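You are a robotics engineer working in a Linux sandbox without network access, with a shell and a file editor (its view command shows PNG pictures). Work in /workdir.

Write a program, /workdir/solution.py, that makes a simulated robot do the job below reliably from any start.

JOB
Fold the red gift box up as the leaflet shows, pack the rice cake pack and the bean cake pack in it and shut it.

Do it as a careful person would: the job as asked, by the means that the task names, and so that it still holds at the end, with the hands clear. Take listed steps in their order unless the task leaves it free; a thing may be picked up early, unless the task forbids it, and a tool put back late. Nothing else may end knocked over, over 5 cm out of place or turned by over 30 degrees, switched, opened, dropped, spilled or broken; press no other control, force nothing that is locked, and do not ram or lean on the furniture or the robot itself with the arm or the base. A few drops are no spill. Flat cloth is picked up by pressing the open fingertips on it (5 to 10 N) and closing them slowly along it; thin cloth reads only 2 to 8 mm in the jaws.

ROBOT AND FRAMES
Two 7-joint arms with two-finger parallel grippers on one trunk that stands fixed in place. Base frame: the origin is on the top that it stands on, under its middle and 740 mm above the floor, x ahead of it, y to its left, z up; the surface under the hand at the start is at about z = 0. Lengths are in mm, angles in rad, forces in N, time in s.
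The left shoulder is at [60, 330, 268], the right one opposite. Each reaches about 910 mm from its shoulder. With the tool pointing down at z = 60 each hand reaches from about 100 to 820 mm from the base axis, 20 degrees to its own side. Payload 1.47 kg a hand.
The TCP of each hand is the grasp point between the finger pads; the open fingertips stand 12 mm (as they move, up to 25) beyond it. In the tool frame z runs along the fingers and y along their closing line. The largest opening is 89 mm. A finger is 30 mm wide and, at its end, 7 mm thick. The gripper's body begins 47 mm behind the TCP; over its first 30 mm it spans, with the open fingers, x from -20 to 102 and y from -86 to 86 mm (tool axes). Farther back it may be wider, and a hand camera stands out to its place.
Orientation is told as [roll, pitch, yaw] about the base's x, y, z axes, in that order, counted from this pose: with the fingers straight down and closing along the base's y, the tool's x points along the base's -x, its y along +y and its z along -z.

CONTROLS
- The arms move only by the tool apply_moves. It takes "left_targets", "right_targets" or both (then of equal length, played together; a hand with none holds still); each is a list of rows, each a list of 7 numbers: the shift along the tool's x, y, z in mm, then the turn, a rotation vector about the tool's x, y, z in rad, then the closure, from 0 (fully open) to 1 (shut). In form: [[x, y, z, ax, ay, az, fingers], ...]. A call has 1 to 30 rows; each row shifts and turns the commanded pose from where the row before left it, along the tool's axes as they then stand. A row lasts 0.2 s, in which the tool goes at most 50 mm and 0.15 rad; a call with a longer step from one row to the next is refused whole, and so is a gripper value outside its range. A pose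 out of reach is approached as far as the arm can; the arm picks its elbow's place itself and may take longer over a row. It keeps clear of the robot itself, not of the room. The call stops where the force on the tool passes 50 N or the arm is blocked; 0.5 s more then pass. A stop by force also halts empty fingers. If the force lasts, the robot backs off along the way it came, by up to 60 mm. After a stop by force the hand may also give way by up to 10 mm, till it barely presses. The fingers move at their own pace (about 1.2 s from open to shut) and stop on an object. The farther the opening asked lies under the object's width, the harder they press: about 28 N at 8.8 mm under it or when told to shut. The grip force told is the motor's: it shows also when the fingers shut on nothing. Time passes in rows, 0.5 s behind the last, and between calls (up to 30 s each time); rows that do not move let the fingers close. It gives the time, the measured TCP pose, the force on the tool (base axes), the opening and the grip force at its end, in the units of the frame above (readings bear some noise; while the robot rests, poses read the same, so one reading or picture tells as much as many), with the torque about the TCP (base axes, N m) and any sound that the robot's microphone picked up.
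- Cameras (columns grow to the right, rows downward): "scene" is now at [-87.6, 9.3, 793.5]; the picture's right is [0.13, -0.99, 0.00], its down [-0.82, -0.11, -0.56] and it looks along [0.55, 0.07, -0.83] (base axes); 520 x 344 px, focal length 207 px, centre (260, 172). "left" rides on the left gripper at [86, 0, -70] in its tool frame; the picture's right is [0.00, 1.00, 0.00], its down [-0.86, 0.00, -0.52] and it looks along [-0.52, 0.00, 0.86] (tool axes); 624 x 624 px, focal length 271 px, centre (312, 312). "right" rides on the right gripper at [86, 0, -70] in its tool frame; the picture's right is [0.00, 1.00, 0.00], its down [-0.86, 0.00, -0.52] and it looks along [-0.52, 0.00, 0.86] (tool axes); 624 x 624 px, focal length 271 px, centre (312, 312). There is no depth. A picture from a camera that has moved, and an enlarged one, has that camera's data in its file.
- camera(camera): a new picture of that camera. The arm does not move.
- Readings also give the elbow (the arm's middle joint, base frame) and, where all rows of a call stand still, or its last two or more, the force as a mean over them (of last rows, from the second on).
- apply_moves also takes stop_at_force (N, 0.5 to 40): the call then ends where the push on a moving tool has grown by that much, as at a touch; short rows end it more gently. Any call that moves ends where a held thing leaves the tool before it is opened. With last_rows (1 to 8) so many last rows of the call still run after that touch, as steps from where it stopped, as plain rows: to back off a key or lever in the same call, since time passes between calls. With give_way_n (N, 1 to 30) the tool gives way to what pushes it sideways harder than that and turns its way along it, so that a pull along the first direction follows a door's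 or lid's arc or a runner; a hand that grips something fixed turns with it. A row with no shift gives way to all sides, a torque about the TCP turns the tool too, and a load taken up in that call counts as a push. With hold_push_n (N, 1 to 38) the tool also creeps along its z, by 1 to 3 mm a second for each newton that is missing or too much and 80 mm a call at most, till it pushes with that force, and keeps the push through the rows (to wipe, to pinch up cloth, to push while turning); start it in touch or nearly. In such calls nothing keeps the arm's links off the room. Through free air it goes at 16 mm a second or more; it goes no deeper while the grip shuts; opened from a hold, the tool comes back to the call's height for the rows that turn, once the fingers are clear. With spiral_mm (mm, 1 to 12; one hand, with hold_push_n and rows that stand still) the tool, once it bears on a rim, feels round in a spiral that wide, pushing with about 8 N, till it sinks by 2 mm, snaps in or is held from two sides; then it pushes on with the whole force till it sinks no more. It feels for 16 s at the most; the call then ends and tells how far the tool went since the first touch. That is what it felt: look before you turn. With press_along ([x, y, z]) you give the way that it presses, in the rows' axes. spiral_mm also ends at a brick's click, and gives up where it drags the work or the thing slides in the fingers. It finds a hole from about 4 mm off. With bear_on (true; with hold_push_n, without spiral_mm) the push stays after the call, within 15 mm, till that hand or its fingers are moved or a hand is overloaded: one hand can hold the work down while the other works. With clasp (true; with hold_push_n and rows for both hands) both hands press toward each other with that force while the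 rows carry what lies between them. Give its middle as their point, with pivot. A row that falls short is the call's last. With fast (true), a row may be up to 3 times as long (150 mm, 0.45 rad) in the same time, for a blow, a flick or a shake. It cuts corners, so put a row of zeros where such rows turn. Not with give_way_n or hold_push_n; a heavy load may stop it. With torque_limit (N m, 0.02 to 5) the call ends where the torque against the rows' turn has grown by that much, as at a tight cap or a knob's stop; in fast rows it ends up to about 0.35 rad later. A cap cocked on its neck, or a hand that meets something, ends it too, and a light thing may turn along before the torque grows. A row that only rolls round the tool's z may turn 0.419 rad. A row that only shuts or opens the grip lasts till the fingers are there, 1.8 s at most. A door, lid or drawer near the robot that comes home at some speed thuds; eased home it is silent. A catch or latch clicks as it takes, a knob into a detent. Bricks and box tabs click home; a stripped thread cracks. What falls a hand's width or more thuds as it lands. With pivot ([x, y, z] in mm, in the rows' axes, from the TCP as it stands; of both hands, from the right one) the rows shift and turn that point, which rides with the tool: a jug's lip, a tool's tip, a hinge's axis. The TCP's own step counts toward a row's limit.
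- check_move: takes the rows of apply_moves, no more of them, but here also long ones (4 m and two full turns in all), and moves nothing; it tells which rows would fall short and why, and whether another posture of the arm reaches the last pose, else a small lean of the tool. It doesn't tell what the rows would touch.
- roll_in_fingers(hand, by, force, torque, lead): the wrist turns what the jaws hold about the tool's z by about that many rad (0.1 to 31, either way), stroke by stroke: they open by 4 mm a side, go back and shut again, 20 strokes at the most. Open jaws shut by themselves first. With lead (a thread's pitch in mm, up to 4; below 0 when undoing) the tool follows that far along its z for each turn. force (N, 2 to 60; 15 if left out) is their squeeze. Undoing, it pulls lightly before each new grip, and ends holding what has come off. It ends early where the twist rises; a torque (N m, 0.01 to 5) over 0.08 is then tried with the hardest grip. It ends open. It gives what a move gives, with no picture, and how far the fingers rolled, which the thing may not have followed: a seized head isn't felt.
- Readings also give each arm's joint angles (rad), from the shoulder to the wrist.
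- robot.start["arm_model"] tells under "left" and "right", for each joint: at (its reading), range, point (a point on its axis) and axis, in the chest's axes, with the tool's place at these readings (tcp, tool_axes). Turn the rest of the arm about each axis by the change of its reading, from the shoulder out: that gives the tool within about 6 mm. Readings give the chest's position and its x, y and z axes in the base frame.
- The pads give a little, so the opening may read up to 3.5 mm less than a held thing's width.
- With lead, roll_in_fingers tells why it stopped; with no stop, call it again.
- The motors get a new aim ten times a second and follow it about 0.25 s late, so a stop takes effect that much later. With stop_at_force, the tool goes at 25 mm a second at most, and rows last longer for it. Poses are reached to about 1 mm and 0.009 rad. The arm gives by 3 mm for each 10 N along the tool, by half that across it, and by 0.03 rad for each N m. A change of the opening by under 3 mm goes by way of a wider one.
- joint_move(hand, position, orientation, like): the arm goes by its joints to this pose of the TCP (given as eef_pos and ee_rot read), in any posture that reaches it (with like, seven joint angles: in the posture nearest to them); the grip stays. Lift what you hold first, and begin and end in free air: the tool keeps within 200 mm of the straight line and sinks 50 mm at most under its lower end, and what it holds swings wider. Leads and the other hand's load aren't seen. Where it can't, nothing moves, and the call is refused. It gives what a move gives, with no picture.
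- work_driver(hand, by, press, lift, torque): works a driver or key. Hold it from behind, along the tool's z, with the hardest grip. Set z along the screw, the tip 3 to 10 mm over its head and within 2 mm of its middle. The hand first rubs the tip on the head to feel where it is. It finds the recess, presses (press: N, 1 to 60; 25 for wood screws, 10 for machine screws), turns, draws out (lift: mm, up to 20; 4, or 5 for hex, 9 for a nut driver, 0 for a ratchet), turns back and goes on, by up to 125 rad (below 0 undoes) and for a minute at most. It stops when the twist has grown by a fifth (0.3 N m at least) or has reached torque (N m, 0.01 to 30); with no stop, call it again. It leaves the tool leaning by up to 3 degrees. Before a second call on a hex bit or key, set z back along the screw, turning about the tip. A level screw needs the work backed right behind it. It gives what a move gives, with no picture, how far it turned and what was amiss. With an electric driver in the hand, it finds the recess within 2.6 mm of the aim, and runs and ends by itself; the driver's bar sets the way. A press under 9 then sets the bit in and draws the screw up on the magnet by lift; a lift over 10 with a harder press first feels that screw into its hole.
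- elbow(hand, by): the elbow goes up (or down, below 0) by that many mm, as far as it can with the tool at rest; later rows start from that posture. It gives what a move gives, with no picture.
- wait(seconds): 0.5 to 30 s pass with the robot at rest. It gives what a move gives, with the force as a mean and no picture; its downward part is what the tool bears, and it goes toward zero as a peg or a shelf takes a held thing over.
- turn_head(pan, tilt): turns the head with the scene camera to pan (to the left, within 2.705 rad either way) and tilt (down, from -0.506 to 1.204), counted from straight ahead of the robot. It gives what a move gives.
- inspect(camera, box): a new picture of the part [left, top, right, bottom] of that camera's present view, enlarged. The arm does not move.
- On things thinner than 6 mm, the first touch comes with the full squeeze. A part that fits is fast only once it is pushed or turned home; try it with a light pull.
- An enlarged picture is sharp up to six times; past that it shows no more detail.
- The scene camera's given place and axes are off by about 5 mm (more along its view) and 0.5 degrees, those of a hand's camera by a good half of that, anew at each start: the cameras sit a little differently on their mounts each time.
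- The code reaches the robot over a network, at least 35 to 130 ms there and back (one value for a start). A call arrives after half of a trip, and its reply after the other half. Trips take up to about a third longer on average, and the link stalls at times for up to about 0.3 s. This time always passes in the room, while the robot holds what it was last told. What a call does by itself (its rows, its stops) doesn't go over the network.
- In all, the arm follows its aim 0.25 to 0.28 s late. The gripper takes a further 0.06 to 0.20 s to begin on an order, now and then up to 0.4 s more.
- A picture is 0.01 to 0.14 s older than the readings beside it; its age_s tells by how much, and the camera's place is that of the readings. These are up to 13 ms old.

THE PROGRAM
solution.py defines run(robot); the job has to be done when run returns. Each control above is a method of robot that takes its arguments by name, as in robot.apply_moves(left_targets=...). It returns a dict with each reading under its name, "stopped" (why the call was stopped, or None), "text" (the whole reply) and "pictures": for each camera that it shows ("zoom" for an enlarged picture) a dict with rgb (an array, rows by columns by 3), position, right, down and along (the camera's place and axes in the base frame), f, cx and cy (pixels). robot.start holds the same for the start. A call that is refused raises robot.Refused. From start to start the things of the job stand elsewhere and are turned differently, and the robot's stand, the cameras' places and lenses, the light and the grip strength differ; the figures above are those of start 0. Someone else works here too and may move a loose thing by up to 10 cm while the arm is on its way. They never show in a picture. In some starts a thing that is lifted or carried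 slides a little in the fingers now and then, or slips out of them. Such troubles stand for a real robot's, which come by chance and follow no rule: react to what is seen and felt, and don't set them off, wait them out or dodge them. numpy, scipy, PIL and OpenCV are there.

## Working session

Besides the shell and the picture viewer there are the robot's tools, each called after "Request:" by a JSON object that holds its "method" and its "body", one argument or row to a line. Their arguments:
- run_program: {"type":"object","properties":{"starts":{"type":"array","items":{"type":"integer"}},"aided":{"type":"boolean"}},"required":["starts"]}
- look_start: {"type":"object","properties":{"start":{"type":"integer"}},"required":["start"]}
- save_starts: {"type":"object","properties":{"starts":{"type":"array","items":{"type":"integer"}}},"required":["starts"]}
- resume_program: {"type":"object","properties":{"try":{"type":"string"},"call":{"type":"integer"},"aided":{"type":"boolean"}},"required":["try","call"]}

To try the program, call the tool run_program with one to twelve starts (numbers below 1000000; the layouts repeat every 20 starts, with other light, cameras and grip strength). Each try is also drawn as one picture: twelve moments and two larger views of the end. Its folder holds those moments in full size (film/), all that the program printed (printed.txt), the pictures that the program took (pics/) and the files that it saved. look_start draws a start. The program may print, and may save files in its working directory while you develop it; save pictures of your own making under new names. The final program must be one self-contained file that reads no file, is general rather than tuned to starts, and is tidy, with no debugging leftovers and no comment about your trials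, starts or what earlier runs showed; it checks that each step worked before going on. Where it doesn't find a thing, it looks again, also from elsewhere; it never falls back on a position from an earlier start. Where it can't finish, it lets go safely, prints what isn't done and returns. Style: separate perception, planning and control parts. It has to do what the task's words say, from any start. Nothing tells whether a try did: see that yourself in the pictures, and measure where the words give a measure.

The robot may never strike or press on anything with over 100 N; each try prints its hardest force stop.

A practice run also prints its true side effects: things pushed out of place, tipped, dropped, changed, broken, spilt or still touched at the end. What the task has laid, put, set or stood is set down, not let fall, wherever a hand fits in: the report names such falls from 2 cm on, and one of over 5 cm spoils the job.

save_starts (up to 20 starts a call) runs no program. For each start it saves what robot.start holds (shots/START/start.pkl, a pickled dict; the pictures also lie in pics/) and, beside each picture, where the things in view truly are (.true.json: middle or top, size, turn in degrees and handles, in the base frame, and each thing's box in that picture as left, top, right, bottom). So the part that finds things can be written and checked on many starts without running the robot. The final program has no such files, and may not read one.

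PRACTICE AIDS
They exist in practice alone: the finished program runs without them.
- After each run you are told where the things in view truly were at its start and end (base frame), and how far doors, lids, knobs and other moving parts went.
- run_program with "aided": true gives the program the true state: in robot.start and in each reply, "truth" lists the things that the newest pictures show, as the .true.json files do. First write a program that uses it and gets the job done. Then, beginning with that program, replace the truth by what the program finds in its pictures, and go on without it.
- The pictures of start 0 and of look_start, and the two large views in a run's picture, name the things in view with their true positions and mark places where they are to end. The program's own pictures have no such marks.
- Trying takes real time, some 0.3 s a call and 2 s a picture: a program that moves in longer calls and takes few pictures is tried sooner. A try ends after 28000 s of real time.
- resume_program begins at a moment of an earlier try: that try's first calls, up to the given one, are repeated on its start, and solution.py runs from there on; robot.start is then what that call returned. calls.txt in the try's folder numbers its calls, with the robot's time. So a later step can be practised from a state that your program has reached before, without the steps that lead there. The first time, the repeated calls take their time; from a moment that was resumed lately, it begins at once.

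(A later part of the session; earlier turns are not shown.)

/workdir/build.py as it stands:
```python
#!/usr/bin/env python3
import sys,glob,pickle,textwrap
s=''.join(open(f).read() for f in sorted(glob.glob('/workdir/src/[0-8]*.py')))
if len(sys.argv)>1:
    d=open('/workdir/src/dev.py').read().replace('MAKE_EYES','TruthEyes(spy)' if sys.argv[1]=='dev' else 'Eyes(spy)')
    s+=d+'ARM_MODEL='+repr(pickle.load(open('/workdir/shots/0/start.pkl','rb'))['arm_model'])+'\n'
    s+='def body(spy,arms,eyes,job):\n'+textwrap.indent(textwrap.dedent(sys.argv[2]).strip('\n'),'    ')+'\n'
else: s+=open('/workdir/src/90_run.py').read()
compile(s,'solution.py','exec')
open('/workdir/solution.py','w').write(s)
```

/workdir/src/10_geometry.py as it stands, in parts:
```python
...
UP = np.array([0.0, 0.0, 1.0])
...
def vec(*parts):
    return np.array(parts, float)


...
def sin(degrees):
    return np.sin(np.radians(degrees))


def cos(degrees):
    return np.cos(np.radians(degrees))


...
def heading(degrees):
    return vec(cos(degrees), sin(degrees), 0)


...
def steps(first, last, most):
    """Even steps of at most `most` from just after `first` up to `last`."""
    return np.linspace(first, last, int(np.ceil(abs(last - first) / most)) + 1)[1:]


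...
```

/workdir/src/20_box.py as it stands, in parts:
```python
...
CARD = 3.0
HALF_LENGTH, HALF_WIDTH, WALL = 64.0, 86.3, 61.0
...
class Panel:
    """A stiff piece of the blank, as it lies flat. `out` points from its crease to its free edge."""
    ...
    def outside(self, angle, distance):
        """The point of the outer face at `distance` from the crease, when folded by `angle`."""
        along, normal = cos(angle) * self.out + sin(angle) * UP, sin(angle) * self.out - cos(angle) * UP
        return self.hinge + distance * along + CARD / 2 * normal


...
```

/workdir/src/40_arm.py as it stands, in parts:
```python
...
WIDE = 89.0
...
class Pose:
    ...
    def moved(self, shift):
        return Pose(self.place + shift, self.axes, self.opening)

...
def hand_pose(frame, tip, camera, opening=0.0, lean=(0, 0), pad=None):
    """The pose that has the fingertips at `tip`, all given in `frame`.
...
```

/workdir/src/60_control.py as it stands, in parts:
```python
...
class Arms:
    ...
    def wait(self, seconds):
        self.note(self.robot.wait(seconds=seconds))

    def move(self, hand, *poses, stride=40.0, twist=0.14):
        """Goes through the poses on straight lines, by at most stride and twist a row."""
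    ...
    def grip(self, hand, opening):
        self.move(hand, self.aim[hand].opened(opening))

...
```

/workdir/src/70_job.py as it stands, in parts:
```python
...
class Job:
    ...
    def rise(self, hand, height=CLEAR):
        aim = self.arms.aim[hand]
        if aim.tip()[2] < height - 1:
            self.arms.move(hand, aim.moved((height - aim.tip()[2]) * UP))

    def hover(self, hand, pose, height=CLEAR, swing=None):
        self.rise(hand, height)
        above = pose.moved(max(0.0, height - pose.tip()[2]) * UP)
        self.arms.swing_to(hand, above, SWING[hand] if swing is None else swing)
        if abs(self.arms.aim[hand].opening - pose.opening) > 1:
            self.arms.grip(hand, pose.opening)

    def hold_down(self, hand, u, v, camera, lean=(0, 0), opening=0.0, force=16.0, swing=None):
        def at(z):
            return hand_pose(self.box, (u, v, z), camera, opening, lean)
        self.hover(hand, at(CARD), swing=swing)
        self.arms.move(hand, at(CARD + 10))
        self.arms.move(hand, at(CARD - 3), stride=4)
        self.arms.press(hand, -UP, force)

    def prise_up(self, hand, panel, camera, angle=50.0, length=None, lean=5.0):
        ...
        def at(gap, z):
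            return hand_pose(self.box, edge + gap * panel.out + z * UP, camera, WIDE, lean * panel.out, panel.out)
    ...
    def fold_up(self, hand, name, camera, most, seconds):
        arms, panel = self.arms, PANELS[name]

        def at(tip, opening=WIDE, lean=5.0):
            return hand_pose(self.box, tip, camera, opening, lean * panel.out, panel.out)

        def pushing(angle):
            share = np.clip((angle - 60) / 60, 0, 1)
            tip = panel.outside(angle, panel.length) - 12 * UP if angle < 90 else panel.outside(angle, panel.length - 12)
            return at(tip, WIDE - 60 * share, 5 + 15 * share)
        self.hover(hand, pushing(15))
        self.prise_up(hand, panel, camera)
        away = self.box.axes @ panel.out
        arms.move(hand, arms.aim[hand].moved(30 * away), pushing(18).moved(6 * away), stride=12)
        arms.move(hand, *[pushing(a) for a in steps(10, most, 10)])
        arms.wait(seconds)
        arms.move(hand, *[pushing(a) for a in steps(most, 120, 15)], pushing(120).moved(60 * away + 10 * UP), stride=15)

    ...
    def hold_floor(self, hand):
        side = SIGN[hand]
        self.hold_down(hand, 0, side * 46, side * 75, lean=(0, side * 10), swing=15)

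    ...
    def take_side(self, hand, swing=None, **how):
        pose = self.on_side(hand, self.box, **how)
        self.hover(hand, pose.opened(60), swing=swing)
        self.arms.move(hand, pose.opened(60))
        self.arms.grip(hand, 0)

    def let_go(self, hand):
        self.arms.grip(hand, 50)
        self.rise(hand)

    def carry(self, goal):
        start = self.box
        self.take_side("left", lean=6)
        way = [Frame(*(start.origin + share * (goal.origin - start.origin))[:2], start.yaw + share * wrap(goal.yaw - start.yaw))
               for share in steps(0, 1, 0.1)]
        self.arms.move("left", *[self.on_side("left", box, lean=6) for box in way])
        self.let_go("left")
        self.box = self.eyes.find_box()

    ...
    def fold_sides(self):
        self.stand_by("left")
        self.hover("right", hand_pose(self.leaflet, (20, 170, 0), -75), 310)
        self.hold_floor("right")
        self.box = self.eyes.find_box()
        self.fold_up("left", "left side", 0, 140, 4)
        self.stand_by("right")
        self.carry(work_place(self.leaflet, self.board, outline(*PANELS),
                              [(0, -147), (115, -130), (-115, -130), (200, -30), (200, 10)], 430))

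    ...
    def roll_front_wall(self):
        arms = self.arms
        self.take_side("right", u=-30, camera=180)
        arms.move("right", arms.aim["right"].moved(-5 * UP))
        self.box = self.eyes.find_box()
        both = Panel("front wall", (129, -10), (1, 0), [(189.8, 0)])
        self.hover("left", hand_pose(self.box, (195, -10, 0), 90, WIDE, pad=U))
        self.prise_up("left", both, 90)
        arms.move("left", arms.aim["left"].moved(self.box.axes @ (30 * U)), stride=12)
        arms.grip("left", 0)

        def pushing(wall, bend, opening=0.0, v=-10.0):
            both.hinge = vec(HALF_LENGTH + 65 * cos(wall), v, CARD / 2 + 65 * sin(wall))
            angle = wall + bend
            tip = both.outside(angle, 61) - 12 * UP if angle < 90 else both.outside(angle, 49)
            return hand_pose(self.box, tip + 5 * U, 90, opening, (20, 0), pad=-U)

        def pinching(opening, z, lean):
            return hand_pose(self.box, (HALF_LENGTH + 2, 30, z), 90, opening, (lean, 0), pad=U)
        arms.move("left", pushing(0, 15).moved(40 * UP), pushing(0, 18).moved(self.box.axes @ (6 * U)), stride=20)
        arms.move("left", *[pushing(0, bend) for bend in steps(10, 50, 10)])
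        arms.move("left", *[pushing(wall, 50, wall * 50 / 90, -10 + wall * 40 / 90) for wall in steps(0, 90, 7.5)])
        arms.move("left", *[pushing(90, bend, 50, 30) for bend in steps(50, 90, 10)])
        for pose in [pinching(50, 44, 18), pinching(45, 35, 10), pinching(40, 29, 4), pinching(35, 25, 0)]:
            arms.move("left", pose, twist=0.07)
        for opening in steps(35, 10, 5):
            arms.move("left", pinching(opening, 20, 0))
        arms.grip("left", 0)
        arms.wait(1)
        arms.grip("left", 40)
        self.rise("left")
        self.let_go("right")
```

```bash
cd /workdir && ./lg
```

```text
/workdir/runs/020_start9
1 56 hover L 372,259,153 w50 F0,0,-1 o0 sL=79 beL=-1 feL=-1 box=378,208,2,y7,t0
2 58 hover L 372,258,154 w0 F0,0,-1 o0 
3 59 hold_down L 373,256,38 w0 F1,0,0 o0 
4 60 hold_down L 373,257,29 w0 F-9,2,23 o0 box=379,208,2,y7,t0
5 62 hover R 391,107,142 w0 F-1,1,0 o22 
6 64 hover R 391,107,142 w89 F0,0,0 o20 
7 66 prise_up R 392,99,26 w89 F0,-1,0 o20 box=380,208,2,y7,t0
8 67 prise_up R 392,105,16 w89 F-1,-2,3 o20 
9 68 press R 392,105,16 w89 F1,-5,3 o21 
10 69 press R 392,105,16 w90 F0,-6,4 o20 
11 70 press R 392,105,16 w90 F-1,-8,5 o20 
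12 72 prise_up R 390,127,62 w90 F0,-6,4 o19 sR=50
13 74 fold_up R 393,101,23 w89 F0,0,0 o20 sR=20
14 78 fold_up R 385,163,65 w30 F0,-3,5 o19 sR=136 beR=-2 feR=-2 box=381,208,2,y7,t0
15 82 fold_up R 385,163,64 w30 F-1,-2,3 o18 sR=137 beR=-4 feR=-4
16 84 fold_up R 393,91,83 w29 F0,0,1 o18 sR=78 beR=-1 feR=-1
17 85 rise R 393,90,108 w29 F0,0,-1 o18 
18 86 hover R 511,99,108 w29 F0,-1,1 o18 
19 88 hover R 511,100,109 w0 F0,0,0 o18 
20 89 fold_ear R 511,100,42 w0 F0,0,0 o18 
21 94 fold_ear R 426,133,42 w22 F0,-2,-2 o17 sR=86 feR=156
22 97 fold_ear R 426,134,43 w22 F1,-2,-2 o17 
23 99 fold_ear R 479,146,36 w50 F0,0,0 o16 sR=78 feR=87
24 100 fold_ear R 481,134,112 w50 F0,0,1 o16 
25 102 hover R 281,71,109 w50 F0,1,0 o16 
26 103 hover R 281,71,109 w0 F0,0,0 o17 
27 104 fold_ear R 281,72,41 w0 F0,0,1 o16 
28 110 fold_ear R 356,124,42 w21 F-1,-1,-1 o16 sR=86 beR=156 box=382,208,2,y7,t0
29 112 fold_ear R 356,124,42 w21 F1,0,-2 o16 
30 114 fold_ear R 300,124,36 w50 F1,0,0 o17 sR=78 beR=88
31 115 fold_ear R 301,111,111 w50 F-1,0,0 o16 beR=87
32 116 rise R 303,111,223 w50 F0,0,0 o15 
33 118 hover R 440,64,223 w50 F0,0,1 o17 
34 119 rise L 372,257,224 w0 F1,1,1 o0 box=381,208,2,y7,t0
35 121 hover L 403,362,224 w0 F0,0,0 o0 
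36 123 hover R 388,158,155 w50 F0,0,1 o0 
37 125 hover R 388,158,154 w0 F-1,0,1 o0 
38 126 hold_down R 388,159,37 w0 F1,0,1 o0 
39 128 hold_down R 388,159,29 w0 F-2,-2,9 o0 
40 128 press R 388,159,29 w0 F-3,-3,12 o0 
41 129 press R 388,159,29 w0 F-4,-4,13 o0 
42 130 press R 388,160,29 w0 F-5,-5,16 o0 box=382,208,2,y7,t0
43 132 hover L 481,345,108 w0 F0,0,0 o17 box=382,209,2,y7,t0
44 132 fold_ear L 482,344,42 w0 F0,-1,0 o16 
45 138 fold_ear L 407,293,43 w18 F1,2,1 o16 sL=91 feL=162 box=382,209,2,y8,t0
46 141 fold_ear L 407,293,43 w18 F-1,0,0 o15 sL=90 feL=161 box=382,209,2,y7,t0
47 142 fold_ear L 462,292,36 w50 F0,-1,0 o16 sL=78 feL=91
48 143 fold_ear L 460,304,113 w50 F0,0,0 o15 
49 145 hover L 261,318,108 w50 F0,0,-1 o15 
50 147 hover L 260,317,107 w0 F0,0,1 o16 
51 148 fold_ear L 260,318,41 w0 F0,0,-1 o14 
52 153 fold_ear L 335,284,41 w19 F-1,3,-2 o16 sL=88 beL=158 box=383,210,2,y7,t0
53 155 fold_ear L 336,285,41 w19 F-2,3,-3 o15 
54 157 fold_ear L 286,271,35 w50 F-1,0,-1 o15 sL=78 beL=89
55 158 fold_ear L 284,283,112 w50 F0,0,0 o15 
56 159 rise L 285,282,223 w50 F-1,-1,0 o15 
57 160 hover L 404,362,223 w50 F1,2,0 o15 
58 162 rise R 386,158,153 w0 F0,0,-1 o0 box=382,209,2,y7,t0
59 camera scene 
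60 inspect scene 
61 168 hover R 362,119,151 w0 F0,0,0 o0 
62 169 hover R 362,119,151 w60 F0,0,0 o0 
63 170 take_side R 363,118,50 w60 F0,0,0 o0 
64 172 take_side R 363,118,50 w3 F0,0,-1 o0 sR=90 box=383,208,2,y7,t0
65 173 roll_front_wall R 363,119,50 w3 F-2,-3,8 o0 
66 176 hover L 534,217,142 w50 F0,0,-1 o7 feL=90 box=383,209,2,y7,t0
67 178 hover L 534,216,142 w89 F0,1,1 o8 
68 179 prise_up L 536,217,25 w89 F1,0,0 o7 
69 180 prise_up L 531,216,16 w89 F3,0,2 o7 
70 181 press L 530,217,16 w89 F5,2,1 o8 
71 182 press L 529,217,16 w89 F5,1,1 o8 box=382,209,2,y7,t0
72 183 press L 529,218,16 w89 F6,2,0 o9 box=381,209,2,y7,t0
73 184 press L 528,218,16 w89 F6,4,0 o8 
74 184 press L 528,218,16 w89 F8,3,-1 o9 box=381,209,2,y8,t0
75 187 prise_up L 506,215,64 w89 F6,4,4 o9 wt=30 iw=19 box=380,209,2,y8,t0
76 188 roll_front_wall L 532,217,62 w89 F0,0,-1 o9 wt=10 iw=4 box=382,209,2,y7,t0
77 190 roll_front_wall L 531,216,62 w0 F0,-1,0 o8 
78 192 roll_front_wall L 590,223,30 w0 F0,0,0 o7 box=382,210,2,y7,t0
79 193 roll_front_wall L 568,222,60 w0 F6,2,2 o7 fw=1 wt=27 iw=15 box=381,210,2,y7,t0
80 196 roll_front_wall L 442,245,112 w50 F1,1,2 o6 feL=94 fw=90 wt=28 iw=13 feR=90 box=380,211,2,y8,t0
81 198 roll_front_wall L 431,243,83 w51 F1,-1,4 o7 wt=26 iw=62
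82 198 roll_front_wall L 429,243,77 w52 F0,1,10 o7 sL=79 feL=92 wt=19 iw=78
83 200 roll_front_wall L 426,242,73 w50 F-12,3,37 o6 sL=80 feL=89 fw=89 wt=12 iw=96
84 201 roll_front_wall L 426,242,74 w44 F0,3,13 o1 sL=81 feL=90 fw=90 wt=15 iw=98 box=381,211,2,y7,t0 stops so far: 1, the hardest at 55 N stopped in row 2 (left hand): the force on the tool passed its limit at 55 N (the readings are from after the stop); the commanded pose is now the measured one
FAILED the left hand did not get through: stopped in row 2 (left hand): the force on the tool passed its limit at 55 N (the readings are from after the stop); the commanded pose is now the measured one
```

```bash
cd /workdir
python3 - <<'E'
s=open('src/70_job.py').read()
s=s.replace('side", 0, 140, 4)','side", 0, 154, 4)').replace('side * 46','side * 50').replace('WIDE - 60 * share','WIDE - 66 * share')
s=s.replace('at(CARD - 3), stride=4','at(CARD - 1), stride=4')
s=s.replace('self.take_side("left", lean=6)','self.take_side("left")').replace('box, lean=6)','box)')
open('src/70_job.py','w').write(s)
E
./build.py dev "
job.clear_hands()
job.fold_sides()
job.fold_sides2()
job.fold_ears()
job.roll_front_wall()
snap(spy)
"
```

```text
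(no output)
```

Request:
{"method": "run_program", "body": {
  "starts": [9],
  "aided": true
}}

```text
start 9: the program ran to its end; ended at 139 s after 77 calls; force stops 1, the hardest at 50 N; side effects: gift is still touched; picture: runs/021_start9/film.png
truly, at the start (base frame, mm): red gift box middle [316.0, 162.0, 2.0], turned 96.0 degrees; rice cake pack middle [705.0, 223.0, 17.0], turned 180.0 degrees; red gift box inside top [314.0, 162.0, 3.0], turned 96.0 degrees; bean cake pack middle [705.0, 123.0, 17.0], turned 180.0 degrees; leaflet middle [313.0, -99.0, 133.0], turned -175.0 degrees; red gift box left front ear middle [418.0, 55.0, 2.0], turned to -0.0 degrees (shut 90.0, open 0.0); red gift box left side middle [329.0, 45.0, 2.0], turned to -0.0 degrees (shut 90.0, open 0.0); red gift box right front ear middle [393.0, 288.0, 2.0], turned to -0.0 degrees (shut 90.0, open 0.0); red gift box wall top middle [444.0, 176.0, 2.0], turned to -0.0 degrees (shut 90.0, open 0.0); red gift box front wall middle [410.0, 172.0, 2.0], turned to -0.0 degrees (shut 90.0, open 0.0); red gift box inner wall middle [477.0, 180.0, 2.0], turned to -0.0 degrees (shut 90.0, open 0.0); red gift box left back ear middle [239.0, 36.0, 2.0], turned to 0.0 degrees (shut 90.0, open 0.0); red gift box right side middle [303.0, 278.0, 2.0], turned to -0.0 degrees (shut 90.0, open 0.0); red gift box back wall middle [222.0, 152.0, 2.0], turned to -0.0 degrees (shut 90.0, open 0.0); red gift box right back ear middle [214.0, 268.0, 2.0], turned to 0.0 degrees (shut 90.0, open 0.0); bamboo board middle [705.0, 173.0, 6.0], turned 180.0 degrees
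truly, at the end (base frame, mm): red gift box middle [371.0, 216.0, 2.0], turned 104.0 degrees; rice cake pack middle [705.0, 223.0, 17.0], turned 180.0 degrees; red gift box inside top [370.0, 215.0, 3.0], turned 104.0 degrees; bean cake pack middle [705.0, 123.0, 17.0], turned 180.0 degrees; red gift box left side middle [394.0, 126.0, 32.0], turned to 78.9 degrees (shut 90.0, open 0.0); red gift box right front ear middle [438.0, 322.0, 32.0], turned to 2.7 degrees (shut 90.0, open 0.0); red gift box left back ear middle [328.0, 139.0, 37.0], turned to 90.5 degrees (shut 90.0, open 0.0); red gift box left front ear middle [481.0, 148.0, 32.0], turned to 1.4 degrees (shut 90.0, open 0.0); red gift box wall top middle [496.0, 247.0, 2.0], turned to 1.0 degrees (shut 90.0, open 0.0); red gift box inner wall middle [529.0, 255.0, 3.0], turned to 0.0 degrees (shut 90.0, open 0.0); red gift box front wall middle [463.0, 238.0, 2.0], turned to 0.6 degrees (shut 90.0, open 0.0); red gift box back wall middle [280.0, 193.0, 2.0], turned to 0.2 degrees (shut 90.0, open 0.0); red gift box right side middle [350.0, 301.0, 32.0], turned to 86.2 degrees (shut 90.0, open 0.0); red gift box right back ear middle [262.0, 288.0, 31.0], turned to -15.3 degrees (shut 90.0, open 0.0); red gift box left lid wing middle [215.0, 70.0, 2.0], turned to 0.1 degrees (shut 90.0, open 0.0); red gift box lid middle [193.0, 171.0, 2.0], turned to -0.3 degrees (shut 90.0, open 0.0)
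truly, parts that move: red gift box left front ear turns from 90 (shut) to 0 (open) degrees: -0 at the start, -28.1 to 1.6 on the way, 1.4 at the end; red gift box left side turns from 90 (shut) to 0 (open) degrees: -0 at the start, -0 to 147.2 on the way, 78.9 at the end; red gift box right front ear turns from 90 (shut) to 0 (open) degrees: -0 at the start, -42.4 to 2.7 on the way, 2.7 at the end; red gift box wall top turns from 90 (shut) to 0 (open) degrees: -0 at the start, -0 to 1.3 on the way, 1 at the end; red gift box front wall turns from 90 (shut) to 0 (open) degrees: -0 at the start, -0 to 0.9 on the way, 0.6 at the end; red gift box inner wall turns from 90 (shut) to 0 (open) degrees: -0 at the start, -0 to -0 on the way, 0 at the end; red gift box left back ear turns from 90 (shut) to 0 (open) degrees: 0 at the start, -28.1 to 161.7 on the way, 90.5 at the end; red gift box right side turns from 90 (shut) to 0 (open) degrees: -0 at the start, -0 to 150.6 on the way, 86.2 at the end
FAILED the left hand did not get through: stopped in row 5 (right hand): the force on the tool passed its limit at 50 N (the readings are from after the stop); the commanded pose is now the measured one
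77 {'feR': 1, 'sR': 79, 'feL': 3, 'wt': 1, 'fw': 1, 'iw': 0, 'beR': 90, 'sL': 86, 'bw': 0, 'beL': -15, 'wR': 0, 'wL': 0, 'lid': 0, 'box': '371,216,2,y14,t0'}
```

```bash
cd /workdir && ./lg '=|FAIL|roll_'
```

```text
/workdir/runs/021_start9
1 1 rise L 432,474,332 w89 F0,0,1 o0 box=316,162,2,y6,t0
10 20 press R 322,109,29 w0 F-4,-4,15 o0 box=317,163,2,y6,t0
16 28 prise_up L 308,244,63 w89 F-1,6,2 o16 sL=50 box=317,162,2,y7,t0
17 30 fold_up L 305,270,23 w89 F0,0,-1 o15 sL=20
18 33 fold_up L 313,207,56 w24 F-6,11,16 o16 feL=-22 sL=146 beL=-22
19 38 fold_up L 313,205,53 w23 F-1,4,9 o15 feL=-42 sL=151 beL=-42
20 40 fold_up L 304,283,81 w22 F0,1,0 o15 feL=-20 sL=81 beL=-20
27 52 take_side L 308,248,49 w3 F0,0,0 o0 sL=90 box=316,162,2,y6,t0
28 54 carry L 367,294,49 w3 F0,-1,0 o0 box=377,208,2,y7,t0
29 56 let_go L 366,294,49 w50 F0,0,0 o0 sL=86
35 63 press L 371,262,29 w0 F-8,-1,19 o0 box=378,208,2,y7,t0
38 69 prise_up R 390,99,26 w89 F0,0,0 o17 box=379,208,2,y7,t0
43 75 prise_up R 388,128,62 w90 F0,-7,4 o18 sR=50 box=379,209,2,y7,t0
44 77 fold_up R 391,101,23 w89 F0,0,0 o16 sR=20
45 81 fold_up R 384,165,59 w24 F-3,-10,12 o17 feR=-16 sR=144 beR=-16
46 86 fold_up R 384,167,57 w23 F-2,-6,9 o17 feR=-28 sR=147 beR=-28 box=380,209,2,y7,t0
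47 88 fold_up R 392,88,81 w23 F0,0,-1 o17 feR=-12 sR=79 beR=-12
51 92 fold_ear R 519,97,56 w0 F0,-11,21 o18 feR=-4 sR=63 fw=1 bw=-1 box=380,209,2,y7,t1
52 98 fold_ear R 424,134,43 w21 F0,-2,1 o16 feR=-2 sR=131 wt=1 fw=0 sL=85 bw=0 box=375,217,2,y9,t0
53 100 fold_ear R 425,134,43 w21 F1,-2,0 o16 sR=132
54 102 fold_ear R 477,146,37 w51 F-2,-2,3 o14 feR=0 sR=135 box=377,217,2,y10,t0
55 103 fold_ear R 479,134,112 w50 F0,1,0 o14 feR=2 sR=84
59 113 fold_ear R 354,126,43 w21 F1,0,0 o13 sR=81 beR=162
60 116 fold_ear R 354,126,43 w21 F-1,0,1 o14 beL=-19
61 117 fold_ear R 300,124,35 w50 F0,0,0 o14 sR=79 beR=91
65 123 rise L 370,260,224 w0 F0,0,0 o0 box=376,217,2,y10,t0
71 133 press R 388,156,29 w0 F-2,-3,9 o0 box=376,218,2,y10,t0
74 135 press R 388,156,29 w0 F-3,-5,16 o0 box=377,218,2,y10,t0
76 138 fold_ear L 477,368,54 w0 F-2,12,28 o16 feL=-9 fw=1 sL=61 beL=-8
77 139 fold_ear L 482,338,54 w0 F0,-1,0 o1 feR=1 feL=3 beR=90 sL=86 beL=-15 box=371,216,2,y14,t0 stops so far: 1, the hardest at 50 N stopped in row 5 (right hand): the force on the tool passed its limit at 50 N (the readings are from after the stop); the commanded pose is now the measured one
FAILED the left hand did not get through: stopped in row 5 (right hand): the force on the tool passed its limit at 50 N (the readings are from after the stop); the commanded pose is now the measured one
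```

```bash
cd /workdir
python3 - <<'E'
s=open('src/70_job.py').read()
s=s.replace('side", 0, 154, 4)','side", 0, 140, 4)').replace('WIDE - 66 * share','WIDE - 60 * share').replace('60 * away + 10 * UP','60 * away + 16 * UP')
a=s.index('        both = Panel(')
s=s[:a]+'''        both = Panel("front wall", (129, -10), (1, 0), [(189.8, 0)])
        self.hover("left", hand_pose(self.box, (195, -10, 0), -90, WIDE, pad=U))
        self.prise_up("left", both, -90, 55)
        arms.move("left", arms.aim["left"].moved(self.box.axes @ (30 * U)), stride=12)
        arms.grip("left", 0)

    def roll2(self):
        arms = self.arms
        both = Panel("front wall", (129, -10), (1, 0), [(189.8, 0)])
        slant = 50.0
        across = heading(slant)

        def pushing(wall, bend):
            both.hinge = vec(HALF_LENGTH + 65 * cos(wall), 10 + 24 * wall / 90, CARD / 2 + 65 * sin(wall))
            angle = wall + bend
            tip = both.outside(angle, 61) - 12 * UP if angle < 90 else both.outside(angle, 49)
            return hand_pose(self.box, tip + 14 * U, slant - 90, WIDE * wall / 90, 20 * across, pad=-across)

        def pinching(opening, z, lean, off=-1.0):
            corner = vec(HALF_LENGTH + CARD / 2, 87.5, z)
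            return hand_pose(self.box, corner + off * across, slant - 90, opening, lean * across, pad=across)
        arms.move("left", pushing(0, 15).moved(45 * UP), pushing(0, 15).moved(self.box.axes @ (6 * U)), stride=20)
        arms.move("left", *[pushing(0, bend) for bend in steps(15, 50, 7)])
        arms.move("left", *[pushing(wall, 50) for wall in steps(0, 90, 7.5)])
        for pose in [pinching(WIDE, 68, 20, 14), pinching(WIDE, 52, 20, 14), pinching(82, 48, 20), pinching(82, 38, 20),
                     pinching(82, 34, 16), pinching(78, 31, 11), pinching(74, 27, 7), pinching(68, 22, 3)]:
            arms.move("left", pose, stride=8, twist=0.07)
        for opening in steps(68, 26, 6):
            arms.move("left", pinching(opening, 20, 2))
        arms.wait(1)
        arms.move("left", pinching(55, 20, 2, 8))
        self.rise("left")
        self.let_go("right")

'''
open('src/70_job.py','w').write(s)
E
./build.py dev "
arms.aim['left'].opening=50; arms.aim['right'].opening=0
job.roll_front_wall()
job.roll2()
snap(spy)
"; sed -n '1p;84,90p' runs/020_start9/calls.txt
```

```text
1 1.0 s apply_moves
84 159.2 s apply_moves
85 160.5 s joint_move
86 162.0 s apply_moves
87 162.0 s camera
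88 162.1 s inspect
89 167.6 s joint_move
90 169.3 s apply_moves
```

Request:
{"method": "resume_program", "body": {
  "try": "020_start9",
  "call": 86,
  "aided": true
}}

```text
start 9: the program ran to its end; ended at 219 s after 41 calls; force stops 0; side effects: none; picture: runs/022_start9/film.png
truly, at the start (base frame, mm): red gift box middle [316.0, 162.0, 2.0], turned 96.0 degrees; rice cake pack middle [705.0, 223.0, 17.0], turned 180.0 degrees; red gift box inside top [314.0, 162.0, 3.0], turned 96.0 degrees; bean cake pack middle [705.0, 123.0, 17.0], turned 180.0 degrees; leaflet middle [313.0, -99.0, 133.0], turned -175.0 degrees; red gift box left front ear middle [418.0, 55.0, 2.0], turned to -0.0 degrees (shut 90.0, open 0.0); red gift box left side middle [329.0, 45.0, 2.0], turned to -0.0 degrees (shut 90.0, open 0.0); red gift box right front ear middle [393.0, 288.0, 2.0], turned to -0.0 degrees (shut 90.0, open 0.0); red gift box wall top middle [444.0, 176.0, 2.0], turned to -0.0 degrees (shut 90.0, open 0.0); red gift box front wall middle [410.0, 172.0, 2.0], turned to -0.0 degrees (shut 90.0, open 0.0); red gift box inner wall middle [477.0, 180.0, 2.0], turned to -0.0 degrees (shut 90.0, open 0.0); red gift box left back ear middle [239.0, 36.0, 2.0], turned to 0.0 degrees (shut 90.0, open 0.0); red gift box right side middle [303.0, 278.0, 2.0], turned to -0.0 degrees (shut 90.0, open 0.0); red gift box back wall middle [222.0, 152.0, 2.0], turned to -0.0 degrees (shut 90.0, open 0.0); red gift box right back ear middle [214.0, 268.0, 2.0], turned to 0.0 degrees (shut 90.0, open 0.0); bamboo board middle [705.0, 173.0, 6.0], turned 180.0 degrees
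truly, at the end (base frame, mm): red gift box middle [384.0, 211.0, 2.0], turned 97.0 degrees; rice cake pack middle [705.0, 223.0, 17.0], turned 180.0 degrees; red gift box inside top [383.0, 211.0, 3.0], turned 97.0 degrees; bean cake pack middle [705.0, 123.0, 17.0], turned 180.0 degrees; red gift box inner wall middle [459.0, 220.0, 69.0], turned to 70.1 degrees (shut 90.0, open 0.0); red gift box right front ear middle [438.0, 281.0, 37.0], turned to 88.0 degrees (shut 90.0, open 0.0); red gift box left back ear middle [330.0, 140.0, 37.0], turned to 87.2 degrees (shut 90.0, open 0.0); red gift box left side middle [395.0, 119.0, 32.0], turned to 79.1 degrees (shut 90.0, open 0.0); red gift box right side middle [373.0, 302.0, 32.0], turned to 79.8 degrees (shut 90.0, open 0.0); red gift box front wall middle [467.0, 221.0, 26.0], turned to 51.7 degrees (shut 90.0, open 0.0); red gift box left front ear middle [454.0, 155.0, 37.0], turned to 87.3 degrees (shut 90.0, open 0.0); red gift box right back ear middle [316.0, 266.0, 37.0], turned to 88.5 degrees (shut 90.0, open 0.0); red gift box back wall middle [290.0, 199.0, 2.0], turned to -0.0 degrees (shut 90.0, open 0.0); red gift box left lid wing middle [211.0, 85.0, 2.0], turned to 1.3 degrees (shut 90.0, open 0.0); leaflet middle [313.0, -99.0, 133.0], turned -175.0 degrees; red gift box lid middle [201.0, 189.0, 2.0], turned to 0.0 degrees (shut 90.0, open 0.0)
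truly, parts that move: red gift box left front ear turns from 90 (shut) to 0 (open) degrees: -0 at the start, -4.2 to 155.7 on the way, 87.3 at the end; red gift box left side turns from 90 (shut) to 0 (open) degrees: -0 at the start, -0 to 136.8 on the way, 79.1 at the end; red gift box right front ear turns from 90 (shut) to 0 (open) degrees: -0 at the start, -0.9 to 161.7 on the way, 88 at the end; red gift box wall top turns from 90 (shut) to 0 (open) degrees: -0 at the start, -0 to 60.6 on the way, 32 at the end; red gift box front wall turns from 90 (shut) to 0 (open) degrees: -0 at the start, -0 to 90.5 on the way, 51.7 at the end; red gift box inner wall turns from 90 (shut) to 0 (open) degrees: -0 at the start, -0 to 120.5 on the way, 70.1 at the end; red gift box left back ear turns from 90 (shut) to 0 (open) degrees: 0 at the start, -4.2 to 155.6 on the way, 87.2 at the end; red gift box right side turns from 90 (shut) to 0 (open) degrees: -0 at the start, -0 to 90.8 on the way, 79.8 at the end
41 {'sR': 79, 'beR': 87, 'feR': 87, 'beL': 88, 'feL': 88, 'bw': 0, 'fw': 52, 'sL': 80, 'wt': 32, 'iw': 70, 'lid': 0, 'wR': 1, 'wL': 0, 'box': '384,211,2,y7,t0'}
```

```bash
cd /workdir && ./lg '=|FAIL|roll'
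```

```text
/workdir/runs/022_start9
1 167 hover R 362,120,151 w0 F0,1,0 o0 sR=78 beR=87 feR=87 beL=89 feL=91 sL=78 box=382,209,2,y7,t0
4 172 take_side R 362,119,50 w3 F0,0,0 o0 sR=90 box=382,208,2,y7,t0
5 173 roll_front_wall R 363,120,50 w3 F-3,-2,9 o0 feL=90 box=383,209,2,y7,t0
6 175 hover L 533,217,142 w50 F0,1,0 o9 box=383,210,2,y7,t0
11 181 press L 529,218,16 w89 F6,1,0 o8 box=382,210,2,y8,t0
12 182 press L 529,218,16 w89 F7,1,0 o10 box=381,210,2,y8,t0
14 185 prise_up L 503,216,67 w89 F5,4,4 o9 wt=35 iw=18 box=380,211,2,y8,t0
15 186 roll_front_wall L 528,217,64 w89 F0,0,1 o7 wt=11 iw=3 box=382,211,2,y7,t0
16 188 roll_front_wall L 528,217,64 w0 F-1,1,0 o8 
17 191 roll2 L 593,251,26 w0 F0,0,0 o8 
18 193 roll2 L 570,249,59 w0 F4,0,2 o7 fw=2 wt=29 iw=14 box=382,211,2,y8,t0
19 196 roll2 L 445,285,96 w89 F2,-1,2 o7 feR=90 feL=95 fw=90 wt=30 box=381,212,2,y8,t0
20 197 roll2 L 425,284,96 w89 F4,0,1 o7 feL=96 wt=37 iw=19
21 198 roll2 L 424,285,80 w89 F0,1,3 o7 feL=95 wt=33 iw=40
22 199 roll2 L 419,276,77 w83 F2,2,3 o7 feL=92 sL=85 wt=35 iw=45 box=381,211,2,y8,t0
23 200 roll2 L 419,276,68 w83 F0,3,5 o7 wt=43 iw=47
24 200 roll2 L 418,275,61 w84 F0,3,5 o7 feL=94 wt=57 iw=48 box=382,211,2,y8,t0
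25 201 roll2 L 419,274,57 w80 F1,2,8 o7 sL=86 wt=61 iw=62
26 202 roll2 L 419,275,51 w75 F2,3,5 o8 feL=93 wt=58 iw=79
27 203 roll2 L 421,276,45 w68 F0,4,6 o7 feL=92 wt=57 iw=94
28 204 roll2 L 422,279,43 w63 F3,1,5 o7 feL=91 sL=87 wt=56 iw=100
29 206 roll2 L 422,282,43 w57 F2,2,3 o7 feL=90 fw=89 wt=55 iw=106 box=381,211,2,y8,t0
30 207 roll2 L 424,284,44 w51 F1,2,4 o7 fw=90 iw=111 box=381,210,2,y8,t0
31 208 roll2 L 426,286,44 w45 F0,2,1 o8 sL=88 wt=54 iw=116 box=382,210,2,y8,t0
32 210 roll2 L 428,289,45 w38 F0,2,0 o7 wt=55 iw=120
33 211 roll2 L 429,290,45 w36 F-1,0,1 o8 wt=58 box=382,210,2,y7,t0
34 212 roll2 L 429,291,45 w33 F-3,-2,1 o7 wt=60 box=383,211,2,y8,t0
35 214 roll2 L 429,291,45 w33 F-3,0,1 o6 
36 215 roll2 L 427,288,43 w55 F-2,1,-1 o7 fw=89 wt=50 iw=112 box=385,210,2,y7,t0
37 216 rise L 428,288,153 w55 F-1,1,1 o6 feR=87 beL=88 feL=88 fw=52 sL=80 wt=32 iw=70 wR=1 box=384,211,2,y7,t0
38 218 let_go R 364,120,49 w50 F-1,0,0 o0 sR=79
```

```bash
cd /workdir && ./build.py dev "
arms.aim['left'].opening=35; arms.aim['right'].opening=0
arms.grip('left',36)
job.let_go('right')
b=eyes.find_box()
at=lambda z: hand_pose(b,(60,-60,z),180,0,(0,-12))
arms.move('right',at(110)); arms.grip('right',0)
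arms.move('right',at(72))
for z in range(68,48,-2):
    arms.move('right',at(z))
    if arms.force('right')[2]>30 or arms.clicked: break
arms.wait(1)
arms.grip('left',26); arms.wait(1)
arms.move('right',at(100))
arms.grip('left',55)
job.rise('left')
snap(spy)
"
```

```text
(no output)
```

Request:
{"method": "resume_program", "body": {
  "try": "022_start9",
  "call": 120,
  "aided": true
}}

```text
start 9: the program ran to its end; ended at 238 s after 24 calls; force stops 0; side effects: none; picture: runs/023_start9/film.png
truly, at the start (base frame, mm): red gift box middle [316.0, 162.0, 2.0], turned 96.0 degrees; rice cake pack middle [705.0, 223.0, 17.0], turned 180.0 degrees; red gift box inside top [314.0, 162.0, 3.0], turned 96.0 degrees; bean cake pack middle [705.0, 123.0, 17.0], turned 180.0 degrees; leaflet middle [313.0, -99.0, 133.0], turned -175.0 degrees; red gift box left front ear middle [418.0, 55.0, 2.0], turned to -0.0 degrees (shut 90.0, open 0.0); red gift box left side middle [329.0, 45.0, 2.0], turned to -0.0 degrees (shut 90.0, open 0.0); red gift box right front ear middle [393.0, 288.0, 2.0], turned to -0.0 degrees (shut 90.0, open 0.0); red gift box wall top middle [444.0, 176.0, 2.0], turned to -0.0 degrees (shut 90.0, open 0.0); red gift box front wall middle [410.0, 172.0, 2.0], turned to -0.0 degrees (shut 90.0, open 0.0); red gift box inner wall middle [477.0, 180.0, 2.0], turned to -0.0 degrees (shut 90.0, open 0.0); red gift box left back ear middle [239.0, 36.0, 2.0], turned to 0.0 degrees (shut 90.0, open 0.0); red gift box right side middle [303.0, 278.0, 2.0], turned to -0.0 degrees (shut 90.0, open 0.0); red gift box back wall middle [222.0, 152.0, 2.0], turned to -0.0 degrees (shut 90.0, open 0.0); red gift box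 right back ear middle [214.0, 268.0, 2.0], turned to 0.0 degrees (shut 90.0, open 0.0); bamboo board middle [705.0, 173.0, 6.0], turned 180.0 degrees
truly, at the end (base frame, mm): red gift box middle [416.0, 198.0, 2.0], turned 99.0 degrees; rice cake pack middle [705.0, 223.0, 17.0], turned 180.0 degrees; red gift box inside top [414.0, 198.0, 3.0], turned 99.0 degrees; bean cake pack middle [705.0, 123.0, 17.0], turned 180.0 degrees; red gift box inner wall middle [487.0, 209.0, 65.0], turned to 67.6 degrees (shut 90.0, open 0.0); red gift box left front ear middle [487.0, 146.0, 36.0], turned to 86.1 degrees (shut 90.0, open 0.0); red gift box left side middle [430.0, 108.0, 32.0], turned to 81.5 degrees (shut 90.0, open 0.0); red gift box wall top middle [516.0, 213.0, 53.0], turned to 43.5 degrees (shut 90.0, open 0.0); red gift box front wall middle [498.0, 210.0, 26.0], turned to 51.9 degrees (shut 90.0, open 0.0); red gift box right front ear middle [468.0, 269.0, 36.0], turned to 86.8 degrees (shut 90.0, open 0.0); red gift box right side middle [402.0, 288.0, 32.0], turned to 81.2 degrees (shut 90.0, open 0.0); red gift box left back ear middle [364.0, 127.0, 36.0], turned to 86.9 degrees (shut 90.0, open 0.0); red gift box right back ear middle [345.0, 250.0, 36.0], turned to 88.2 degrees (shut 90.0, open 0.0); red gift box back wall middle [322.0, 183.0, 2.0], turned to -0.0 degrees (shut 90.0, open 0.0); red gift box lid middle [234.0, 170.0, 2.0], turned to 0.0 degrees (shut 90.0, open 0.0); red gift box left lid wing middle [247.0, 66.0, 2.0], turned to 0.2 degrees (shut 90.0, open 0.0)
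truly, parts that move: red gift box left front ear turns from 90 (shut) to 0 (open) degrees: -0 at the start, -0 to 90.2 on the way, 86.1 at the end; red gift box left side turns from 90 (shut) to 0 (open) degrees: -0 at the start, -0 to 90.1 on the way, 81.5 at the end; red gift box right front ear turns from 90 (shut) to 0 (open) degrees: -0 at the start, -0 to 95.8 on the way, 86.8 at the end; red gift box wall top turns from 90 (shut) to 0 (open) degrees: -0 at the start, -0 to 81.4 on the way, 43.5 at the end; red gift box front wall turns from 90 (shut) to 0 (open) degrees: -0 at the start, -0 to 90.5 on the way, 51.9 at the end; red gift box inner wall turns from 90 (shut) to 0 (open) degrees: -0 at the start, -0 to 120.5 on the way, 67.6 at the end; red gift box left back ear turns from 90 (shut) to 0 (open) degrees: 0 at the start, 0 to 87.3 on the way, 86.9 at the end; red gift box right side turns from 90 (shut) to 0 (open) degrees: -0 at the start, -0 to 88.6 on the way, 81.2 at the end
24 {'feL': 87, 'sR': 82, 'beR': 87, 'sL': 81, 'iw': 68, 'fw': 52, 'wt': 44, 'feR': 86, 'bw': 0, 'beL': 88, 'wR': 0, 'lid': 0, 'wL': 0, 'box': '416,198,2,y9,t0'}
```

```bash
cd /workdir && ./lg
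```

```text
/workdir/runs/023_start9
1 213 body L 430,293,45 w37 F-2,-1,-1 o7 feL=90 sR=90 beR=87 sL=88 iw=119 fw=90 wt=58 feR=90 beL=89 box=384,211,2,y7,t0
2 216 let_go R 364,121,50 w50 F0,0,-1 o0 sR=88 iw=116 wt=51 beL=88 box=394,207,2,y8,t0
3 217 rise R 362,120,148 w50 F0,0,1 o0 box=394,207,2,y9,t0
4 219 body R 463,150,129 w0 F-1,0,0 o0 
5 220 body R 463,150,129 w0 F1,0,0 o0 
6 220 body R 463,152,92 w0 F0,1,2 o0 iw=112 wt=54 box=395,206,2,y9,t0
7 221 body R 464,152,91 w0 F0,-1,7 o0 
8 222 body R 464,152,91 w0 F-2,-2,10 o1 bw=-1 box=395,206,2,y9,t1
9 223 body R 464,152,91 w0 F-1,-1,11 o0 box=395,206,3,y9,t1
10 224 body R 465,152,91 w0 F-1,-4,15 o0 iw=111 wt=55 box=395,206,3,y9,t2
11 224 body R 466,153,91 w0 F0,-4,16 o0 iw=108 fw=89 wt=58 box=395,206,4,y9,t2
12 225 body R 466,153,91 w0 F-1,-3,18 o0 iw=106 wt=60 box=395,206,5,y10,t3
13 226 body R 467,153,90 w0 F-3,-6,21 o0 iw=104 wt=62
14 227 body R 468,153,90 w0 F-2,-6,24 o0 iw=101 wt=65 box=395,206,5,y10,t4
15 227 body R 469,154,90 w0 F-3,-7,26 o0 iw=98 wt=69 box=395,206,6,y10,t4
16 228 body R 469,154,89 w0 F-2,-5,27 o0 iw=93 wt=74 box=395,206,6,y11,t4
17 230 body R 469,154,88 w0 F-1,-4,26 o0 iw=87 wt=79 box=396,206,6,y11,t4
18 232 body L 430,295,46 w34 F-2,7,3 o26 sR=89 sL=89 iw=86 wt=81 box=396,206,5,y11,t3
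19 233 body L 430,295,46 w34 F-1,6,2 o26 iw=87 box=396,205,5,y11,t3
20 234 body R 463,150,119 w0 F0,1,1 o4 sR=88 sL=88 iw=105 fw=90 wt=70 bw=0 box=398,199,2,y13,t0
21 236 body L 430,292,46 w56 F0,0,0 o0 feL=89 iw=88 fw=88 wt=58 feR=89 box=408,196,2,y10,t0
22 237 rise L 431,293,152 w55 F0,0,0 o0 feL=87 sR=82 sL=81 iw=68 fw=52 wt=44 feR=86 box=416,198,2,y9,t0
23 camera scene 
24 inspect scene 
```

```bash
cd /workdir && python3 - <<'E'
s=open('src/70_job.py').read()
a=s.index('        slant = 50.0')
s=s[:a]+'''
        def at(corner, slant, opening, lean=0.0):
            """corner: that of the inner finger's pad which is nearest to the front wall."""
            across = heading(slant)
            return hand_pose(self.box, corner + 15 * heading(slant + 90), slant - 90, opening, lean * across, pad=-across)

        def pushing(wall, bend):
            both.hinge = vec(HALF_LENGTH + 65 * cos(wall), 5 + 30 * wall / 90, CARD / 2 + 65 * sin(wall))
            angle = wall + bend
            tip = both.outside(angle, 61) - 12 * UP if angle < 90 else both.outside(angle, 49)
            return at(tip + 29 * U, 65, 85 * wall / 90, 22)
        arms.move("left", pushing(0, 15).moved(45 * UP), pushing(0, 15).moved(self.box.axes @ (6 * U)), stride=20)
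        arms.move("left", *[pushing(0, bend) for bend in steps(15, 50, 7)])
        arms.move("left", *[pushing(wall, 50) for wall in steps(0, 90, 7.5)])
        arms.move("left", at((30, 37, 96), 65, 85, 22), at((25, 37, 82), 65, 85, 22), stride=8)
        for z, lean in [(80, 22), (68, 18), (58, 12), (50, 6), (42, 0)]:
            arms.move("left", at((24, 86.5 - 68 * cos(lean) * sin(65), z), 65, 68, lean), stride=8, twist=0.07)
        corner = vec(HALF_LENGTH + CARD / 2, 87.5, 0)
        pivot = vec(24, 25, 40)
        arms.move("left", at(pivot, 60, 78), at(pivot, 52, 82), at(pivot, 44, 78))
        arms.move("left", *[at(pivot, slant, (corner - pivot) @ heading(slant)) for slant in (36, 27, 20, 13, 6.5, 0)])
        for opening, z in [(36, 30), (30, 24), (24, 20), (18, 18), (14, 16), (10.5, 14), (7, 12)]:
            arms.move("left", at((corner[0] - opening, 25, z), 0, opening), stride=8)
        arms.wait(1)
        arms.grip("left", 30)
        self.rise("left")
        self.let_go("right")

'''
open('src/70_job.py','w').write(s)
E
./build.py dev "
arms.aim['left'].opening=0; arms.aim['right'].opening=0
job.box=Frame(382.5,210.5,7.3)
job.roll2()
snap(spy)
"
```

```text
(no output)
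```

Request:
{"method": "resume_program", "body": {
  "try": "022_start9",
  "call": 102,
  "aided": true
}}

```text
start 9: the program ran to its end; ended at 208 s after 12 calls; force stops 0; side effects: gift front is still touched; gift inner is still touched; gift left side is still touched; picture: runs/024_start9/film.png
truly, at the start (base frame, mm): red gift box middle [316.0, 162.0, 2.0], turned 96.0 degrees; rice cake pack middle [705.0, 223.0, 17.0], turned 180.0 degrees; red gift box inside top [314.0, 162.0, 3.0], turned 96.0 degrees; bean cake pack middle [705.0, 123.0, 17.0], turned 180.0 degrees; leaflet middle [313.0, -99.0, 133.0], turned -175.0 degrees; red gift box left front ear middle [418.0, 55.0, 2.0], turned to -0.0 degrees (shut 90.0, open 0.0); red gift box left side middle [329.0, 45.0, 2.0], turned to -0.0 degrees (shut 90.0, open 0.0); red gift box right front ear middle [393.0, 288.0, 2.0], turned to -0.0 degrees (shut 90.0, open 0.0); red gift box wall top middle [444.0, 176.0, 2.0], turned to -0.0 degrees (shut 90.0, open 0.0); red gift box front wall middle [410.0, 172.0, 2.0], turned to -0.0 degrees (shut 90.0, open 0.0); red gift box inner wall middle [477.0, 180.0, 2.0], turned to -0.0 degrees (shut 90.0, open 0.0); red gift box left back ear middle [239.0, 36.0, 2.0], turned to 0.0 degrees (shut 90.0, open 0.0); red gift box right side middle [303.0, 278.0, 2.0], turned to -0.0 degrees (shut 90.0, open 0.0); red gift box back wall middle [222.0, 152.0, 2.0], turned to -0.0 degrees (shut 90.0, open 0.0); red gift box right back ear middle [214.0, 268.0, 2.0], turned to 0.0 degrees (shut 90.0, open 0.0); bamboo board middle [705.0, 173.0, 6.0], turned 180.0 degrees
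truly, at the end (base frame, mm): red gift box middle [384.0, 209.0, 2.0], turned 97.0 degrees; rice cake pack middle [705.0, 223.0, 17.0], turned 180.0 degrees; red gift box inside top [382.0, 208.0, 3.0], turned 97.0 degrees; bean cake pack middle [705.0, 123.0, 17.0], turned 180.0 degrees; red gift box right front ear middle [437.0, 273.0, 32.0], turned to 89.5 degrees (shut 90.0, open 0.0); red gift box left side middle [394.0, 123.0, 32.0], turned to 90.2 degrees (shut 90.0, open 0.0); red gift box wall top middle [446.0, 216.0, 62.0], turned to 93.2 degrees (shut 90.0, open 0.0); red gift box inner wall middle [421.0, 213.0, 41.0], turned to 42.7 degrees (shut 90.0, open 0.0); red gift box left back ear middle [329.0, 144.0, 32.0], turned to 87.3 degrees (shut 90.0, open 0.0); red gift box front wall middle [448.0, 217.0, 32.0], turned to 88.3 degrees (shut 90.0, open 0.0); red gift box right side middle [373.0, 295.0, 32.0], turned to 89.5 degrees (shut 90.0, open 0.0); red gift box left front ear middle [451.0, 159.0, 32.0], turned to 89.5 degrees (shut 90.0, open 0.0); red gift box right back ear middle [316.0, 258.0, 32.0], turned to 88.6 degrees (shut 90.0, open 0.0); red gift box back wall middle [290.0, 197.0, 2.0], turned to -0.0 degrees (shut 90.0, open 0.0); red gift box left lid wing middle [211.0, 82.0, 2.0], turned to 0.2 degrees (shut 90.0, open 0.0); red gift box lid middle [201.0, 186.0, 2.0], turned to 0.0 degrees (shut 90.0, open 0.0)
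truly, parts that move: red gift box left front ear turns from 90 (shut) to 0 (open) degrees: -0 at the start, -0 to 94.6 on the way, 89.5 at the end; red gift box left side turns from 90 (shut) to 0 (open) degrees: -0 at the start, -0 to 90.2 on the way, 90.2 at the end; red gift box right front ear turns from 90 (shut) to 0 (open) degrees: -0 at the start, -0 to 95.8 on the way, 89.5 at the end; red gift box wall top turns from 90 (shut) to 0 (open) degrees: -0 at the start, -0 to 93.2 on the way, 93.2 at the end; red gift box front wall turns from 90 (shut) to 0 (open) degrees: -0 at the start, -0 to 90.6 on the way, 88.3 at the end; red gift box inner wall turns from 90 (shut) to 0 (open) degrees: -0 at the start, -0 to 49.8 on the way, 42.7 at the end; red gift box left back ear turns from 90 (shut) to 0 (open) degrees: 0 at the start, 0 to 87.3 on the way, 87.3 at the end; red gift box right side turns from 90 (shut) to 0 (open) degrees: -0 at the start, -0 to 92 on the way, 89.5 at the end
FAILED the left hand did not get through: stopped in row 2 (left hand): the held thing left the tool; the commanded pose is now the measured one
12 {'sR': 90, 'beR': 87, 'iw': 43, 'wt': 93, 'fw': 88, 'feR': 90, 'feL': 90, 'bw': 0, 'beL': 89, 'wR': 0, 'lid': 0, 'sL': 90, 'box': '384,209,2,y7,t0'}
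```

```bash
cd /workdir && ./lg
```

```text
/workdir/runs/024_start9
1 191 roll2 L 593,257,26 w0 F0,0,0 o7 sR=90 beR=87 iw=3 wt=11 feR=87 feL=90 beL=89 sL=78 box=382,211,2,y7,t0
2 193 roll2 L 570,255,60 w0 F4,1,1 o7 iw=14 wt=28 fw=1 box=382,211,2,y8,t0
3 196 roll2 L 434,299,97 w85 F3,-1,1 o7 iw=13 wt=30 fw=90 feR=90 feL=95 box=381,212,2,y8,t0
4 198 roll2 L 404,298,82 w85 F4,0,3 o6 iw=41 wt=33 fw=91 feR=95 feL=96 box=380,212,2,y9,t0
5 199 roll2 L 401,285,87 w67 F2,3,1 o7 iw=40 wt=37 fw=90 feR=90 feL=92 sL=92 box=382,211,2,y8,t0
6 200 roll2 L 401,283,77 w68 F-1,2,2 o7 iw=42 wt=46 feL=91 box=382,211,2,y7,t0
7 201 roll2 L 401,280,71 w69 F-1,2,2 o7 wt=60 fw=89 box=383,211,2,y7,t0
8 202 roll2 L 401,278,67 w69 F-1,2,4 o8 wt=70 fw=90 sL=91
9 203 roll2 L 401,276,64 w70 F-2,3,6 o8 iw=50 wt=71
10 205 roll2 L 417,278,57 w79 F0,0,3 o7 iw=46 wt=79 fw=88 feL=90 sL=88
11 207 roll2 L 423,256,65 w42 F1,3,2 o9 iw=42 wt=83 fw=90 feL=92 sL=89 box=384,209,2,y7,t0
12 208 roll2 L 426,255,57 w39 F0,0,3 o1 iw=43 wt=93 fw=88 feL=90 sL=90 stopped in row 2 (left hand): the held thing left the tool; the commanded pose is now the measured one
FAILED the left hand did not get through: stopped in row 2 (left hand): the held thing left the tool; the commanded pose is now the measured one
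```

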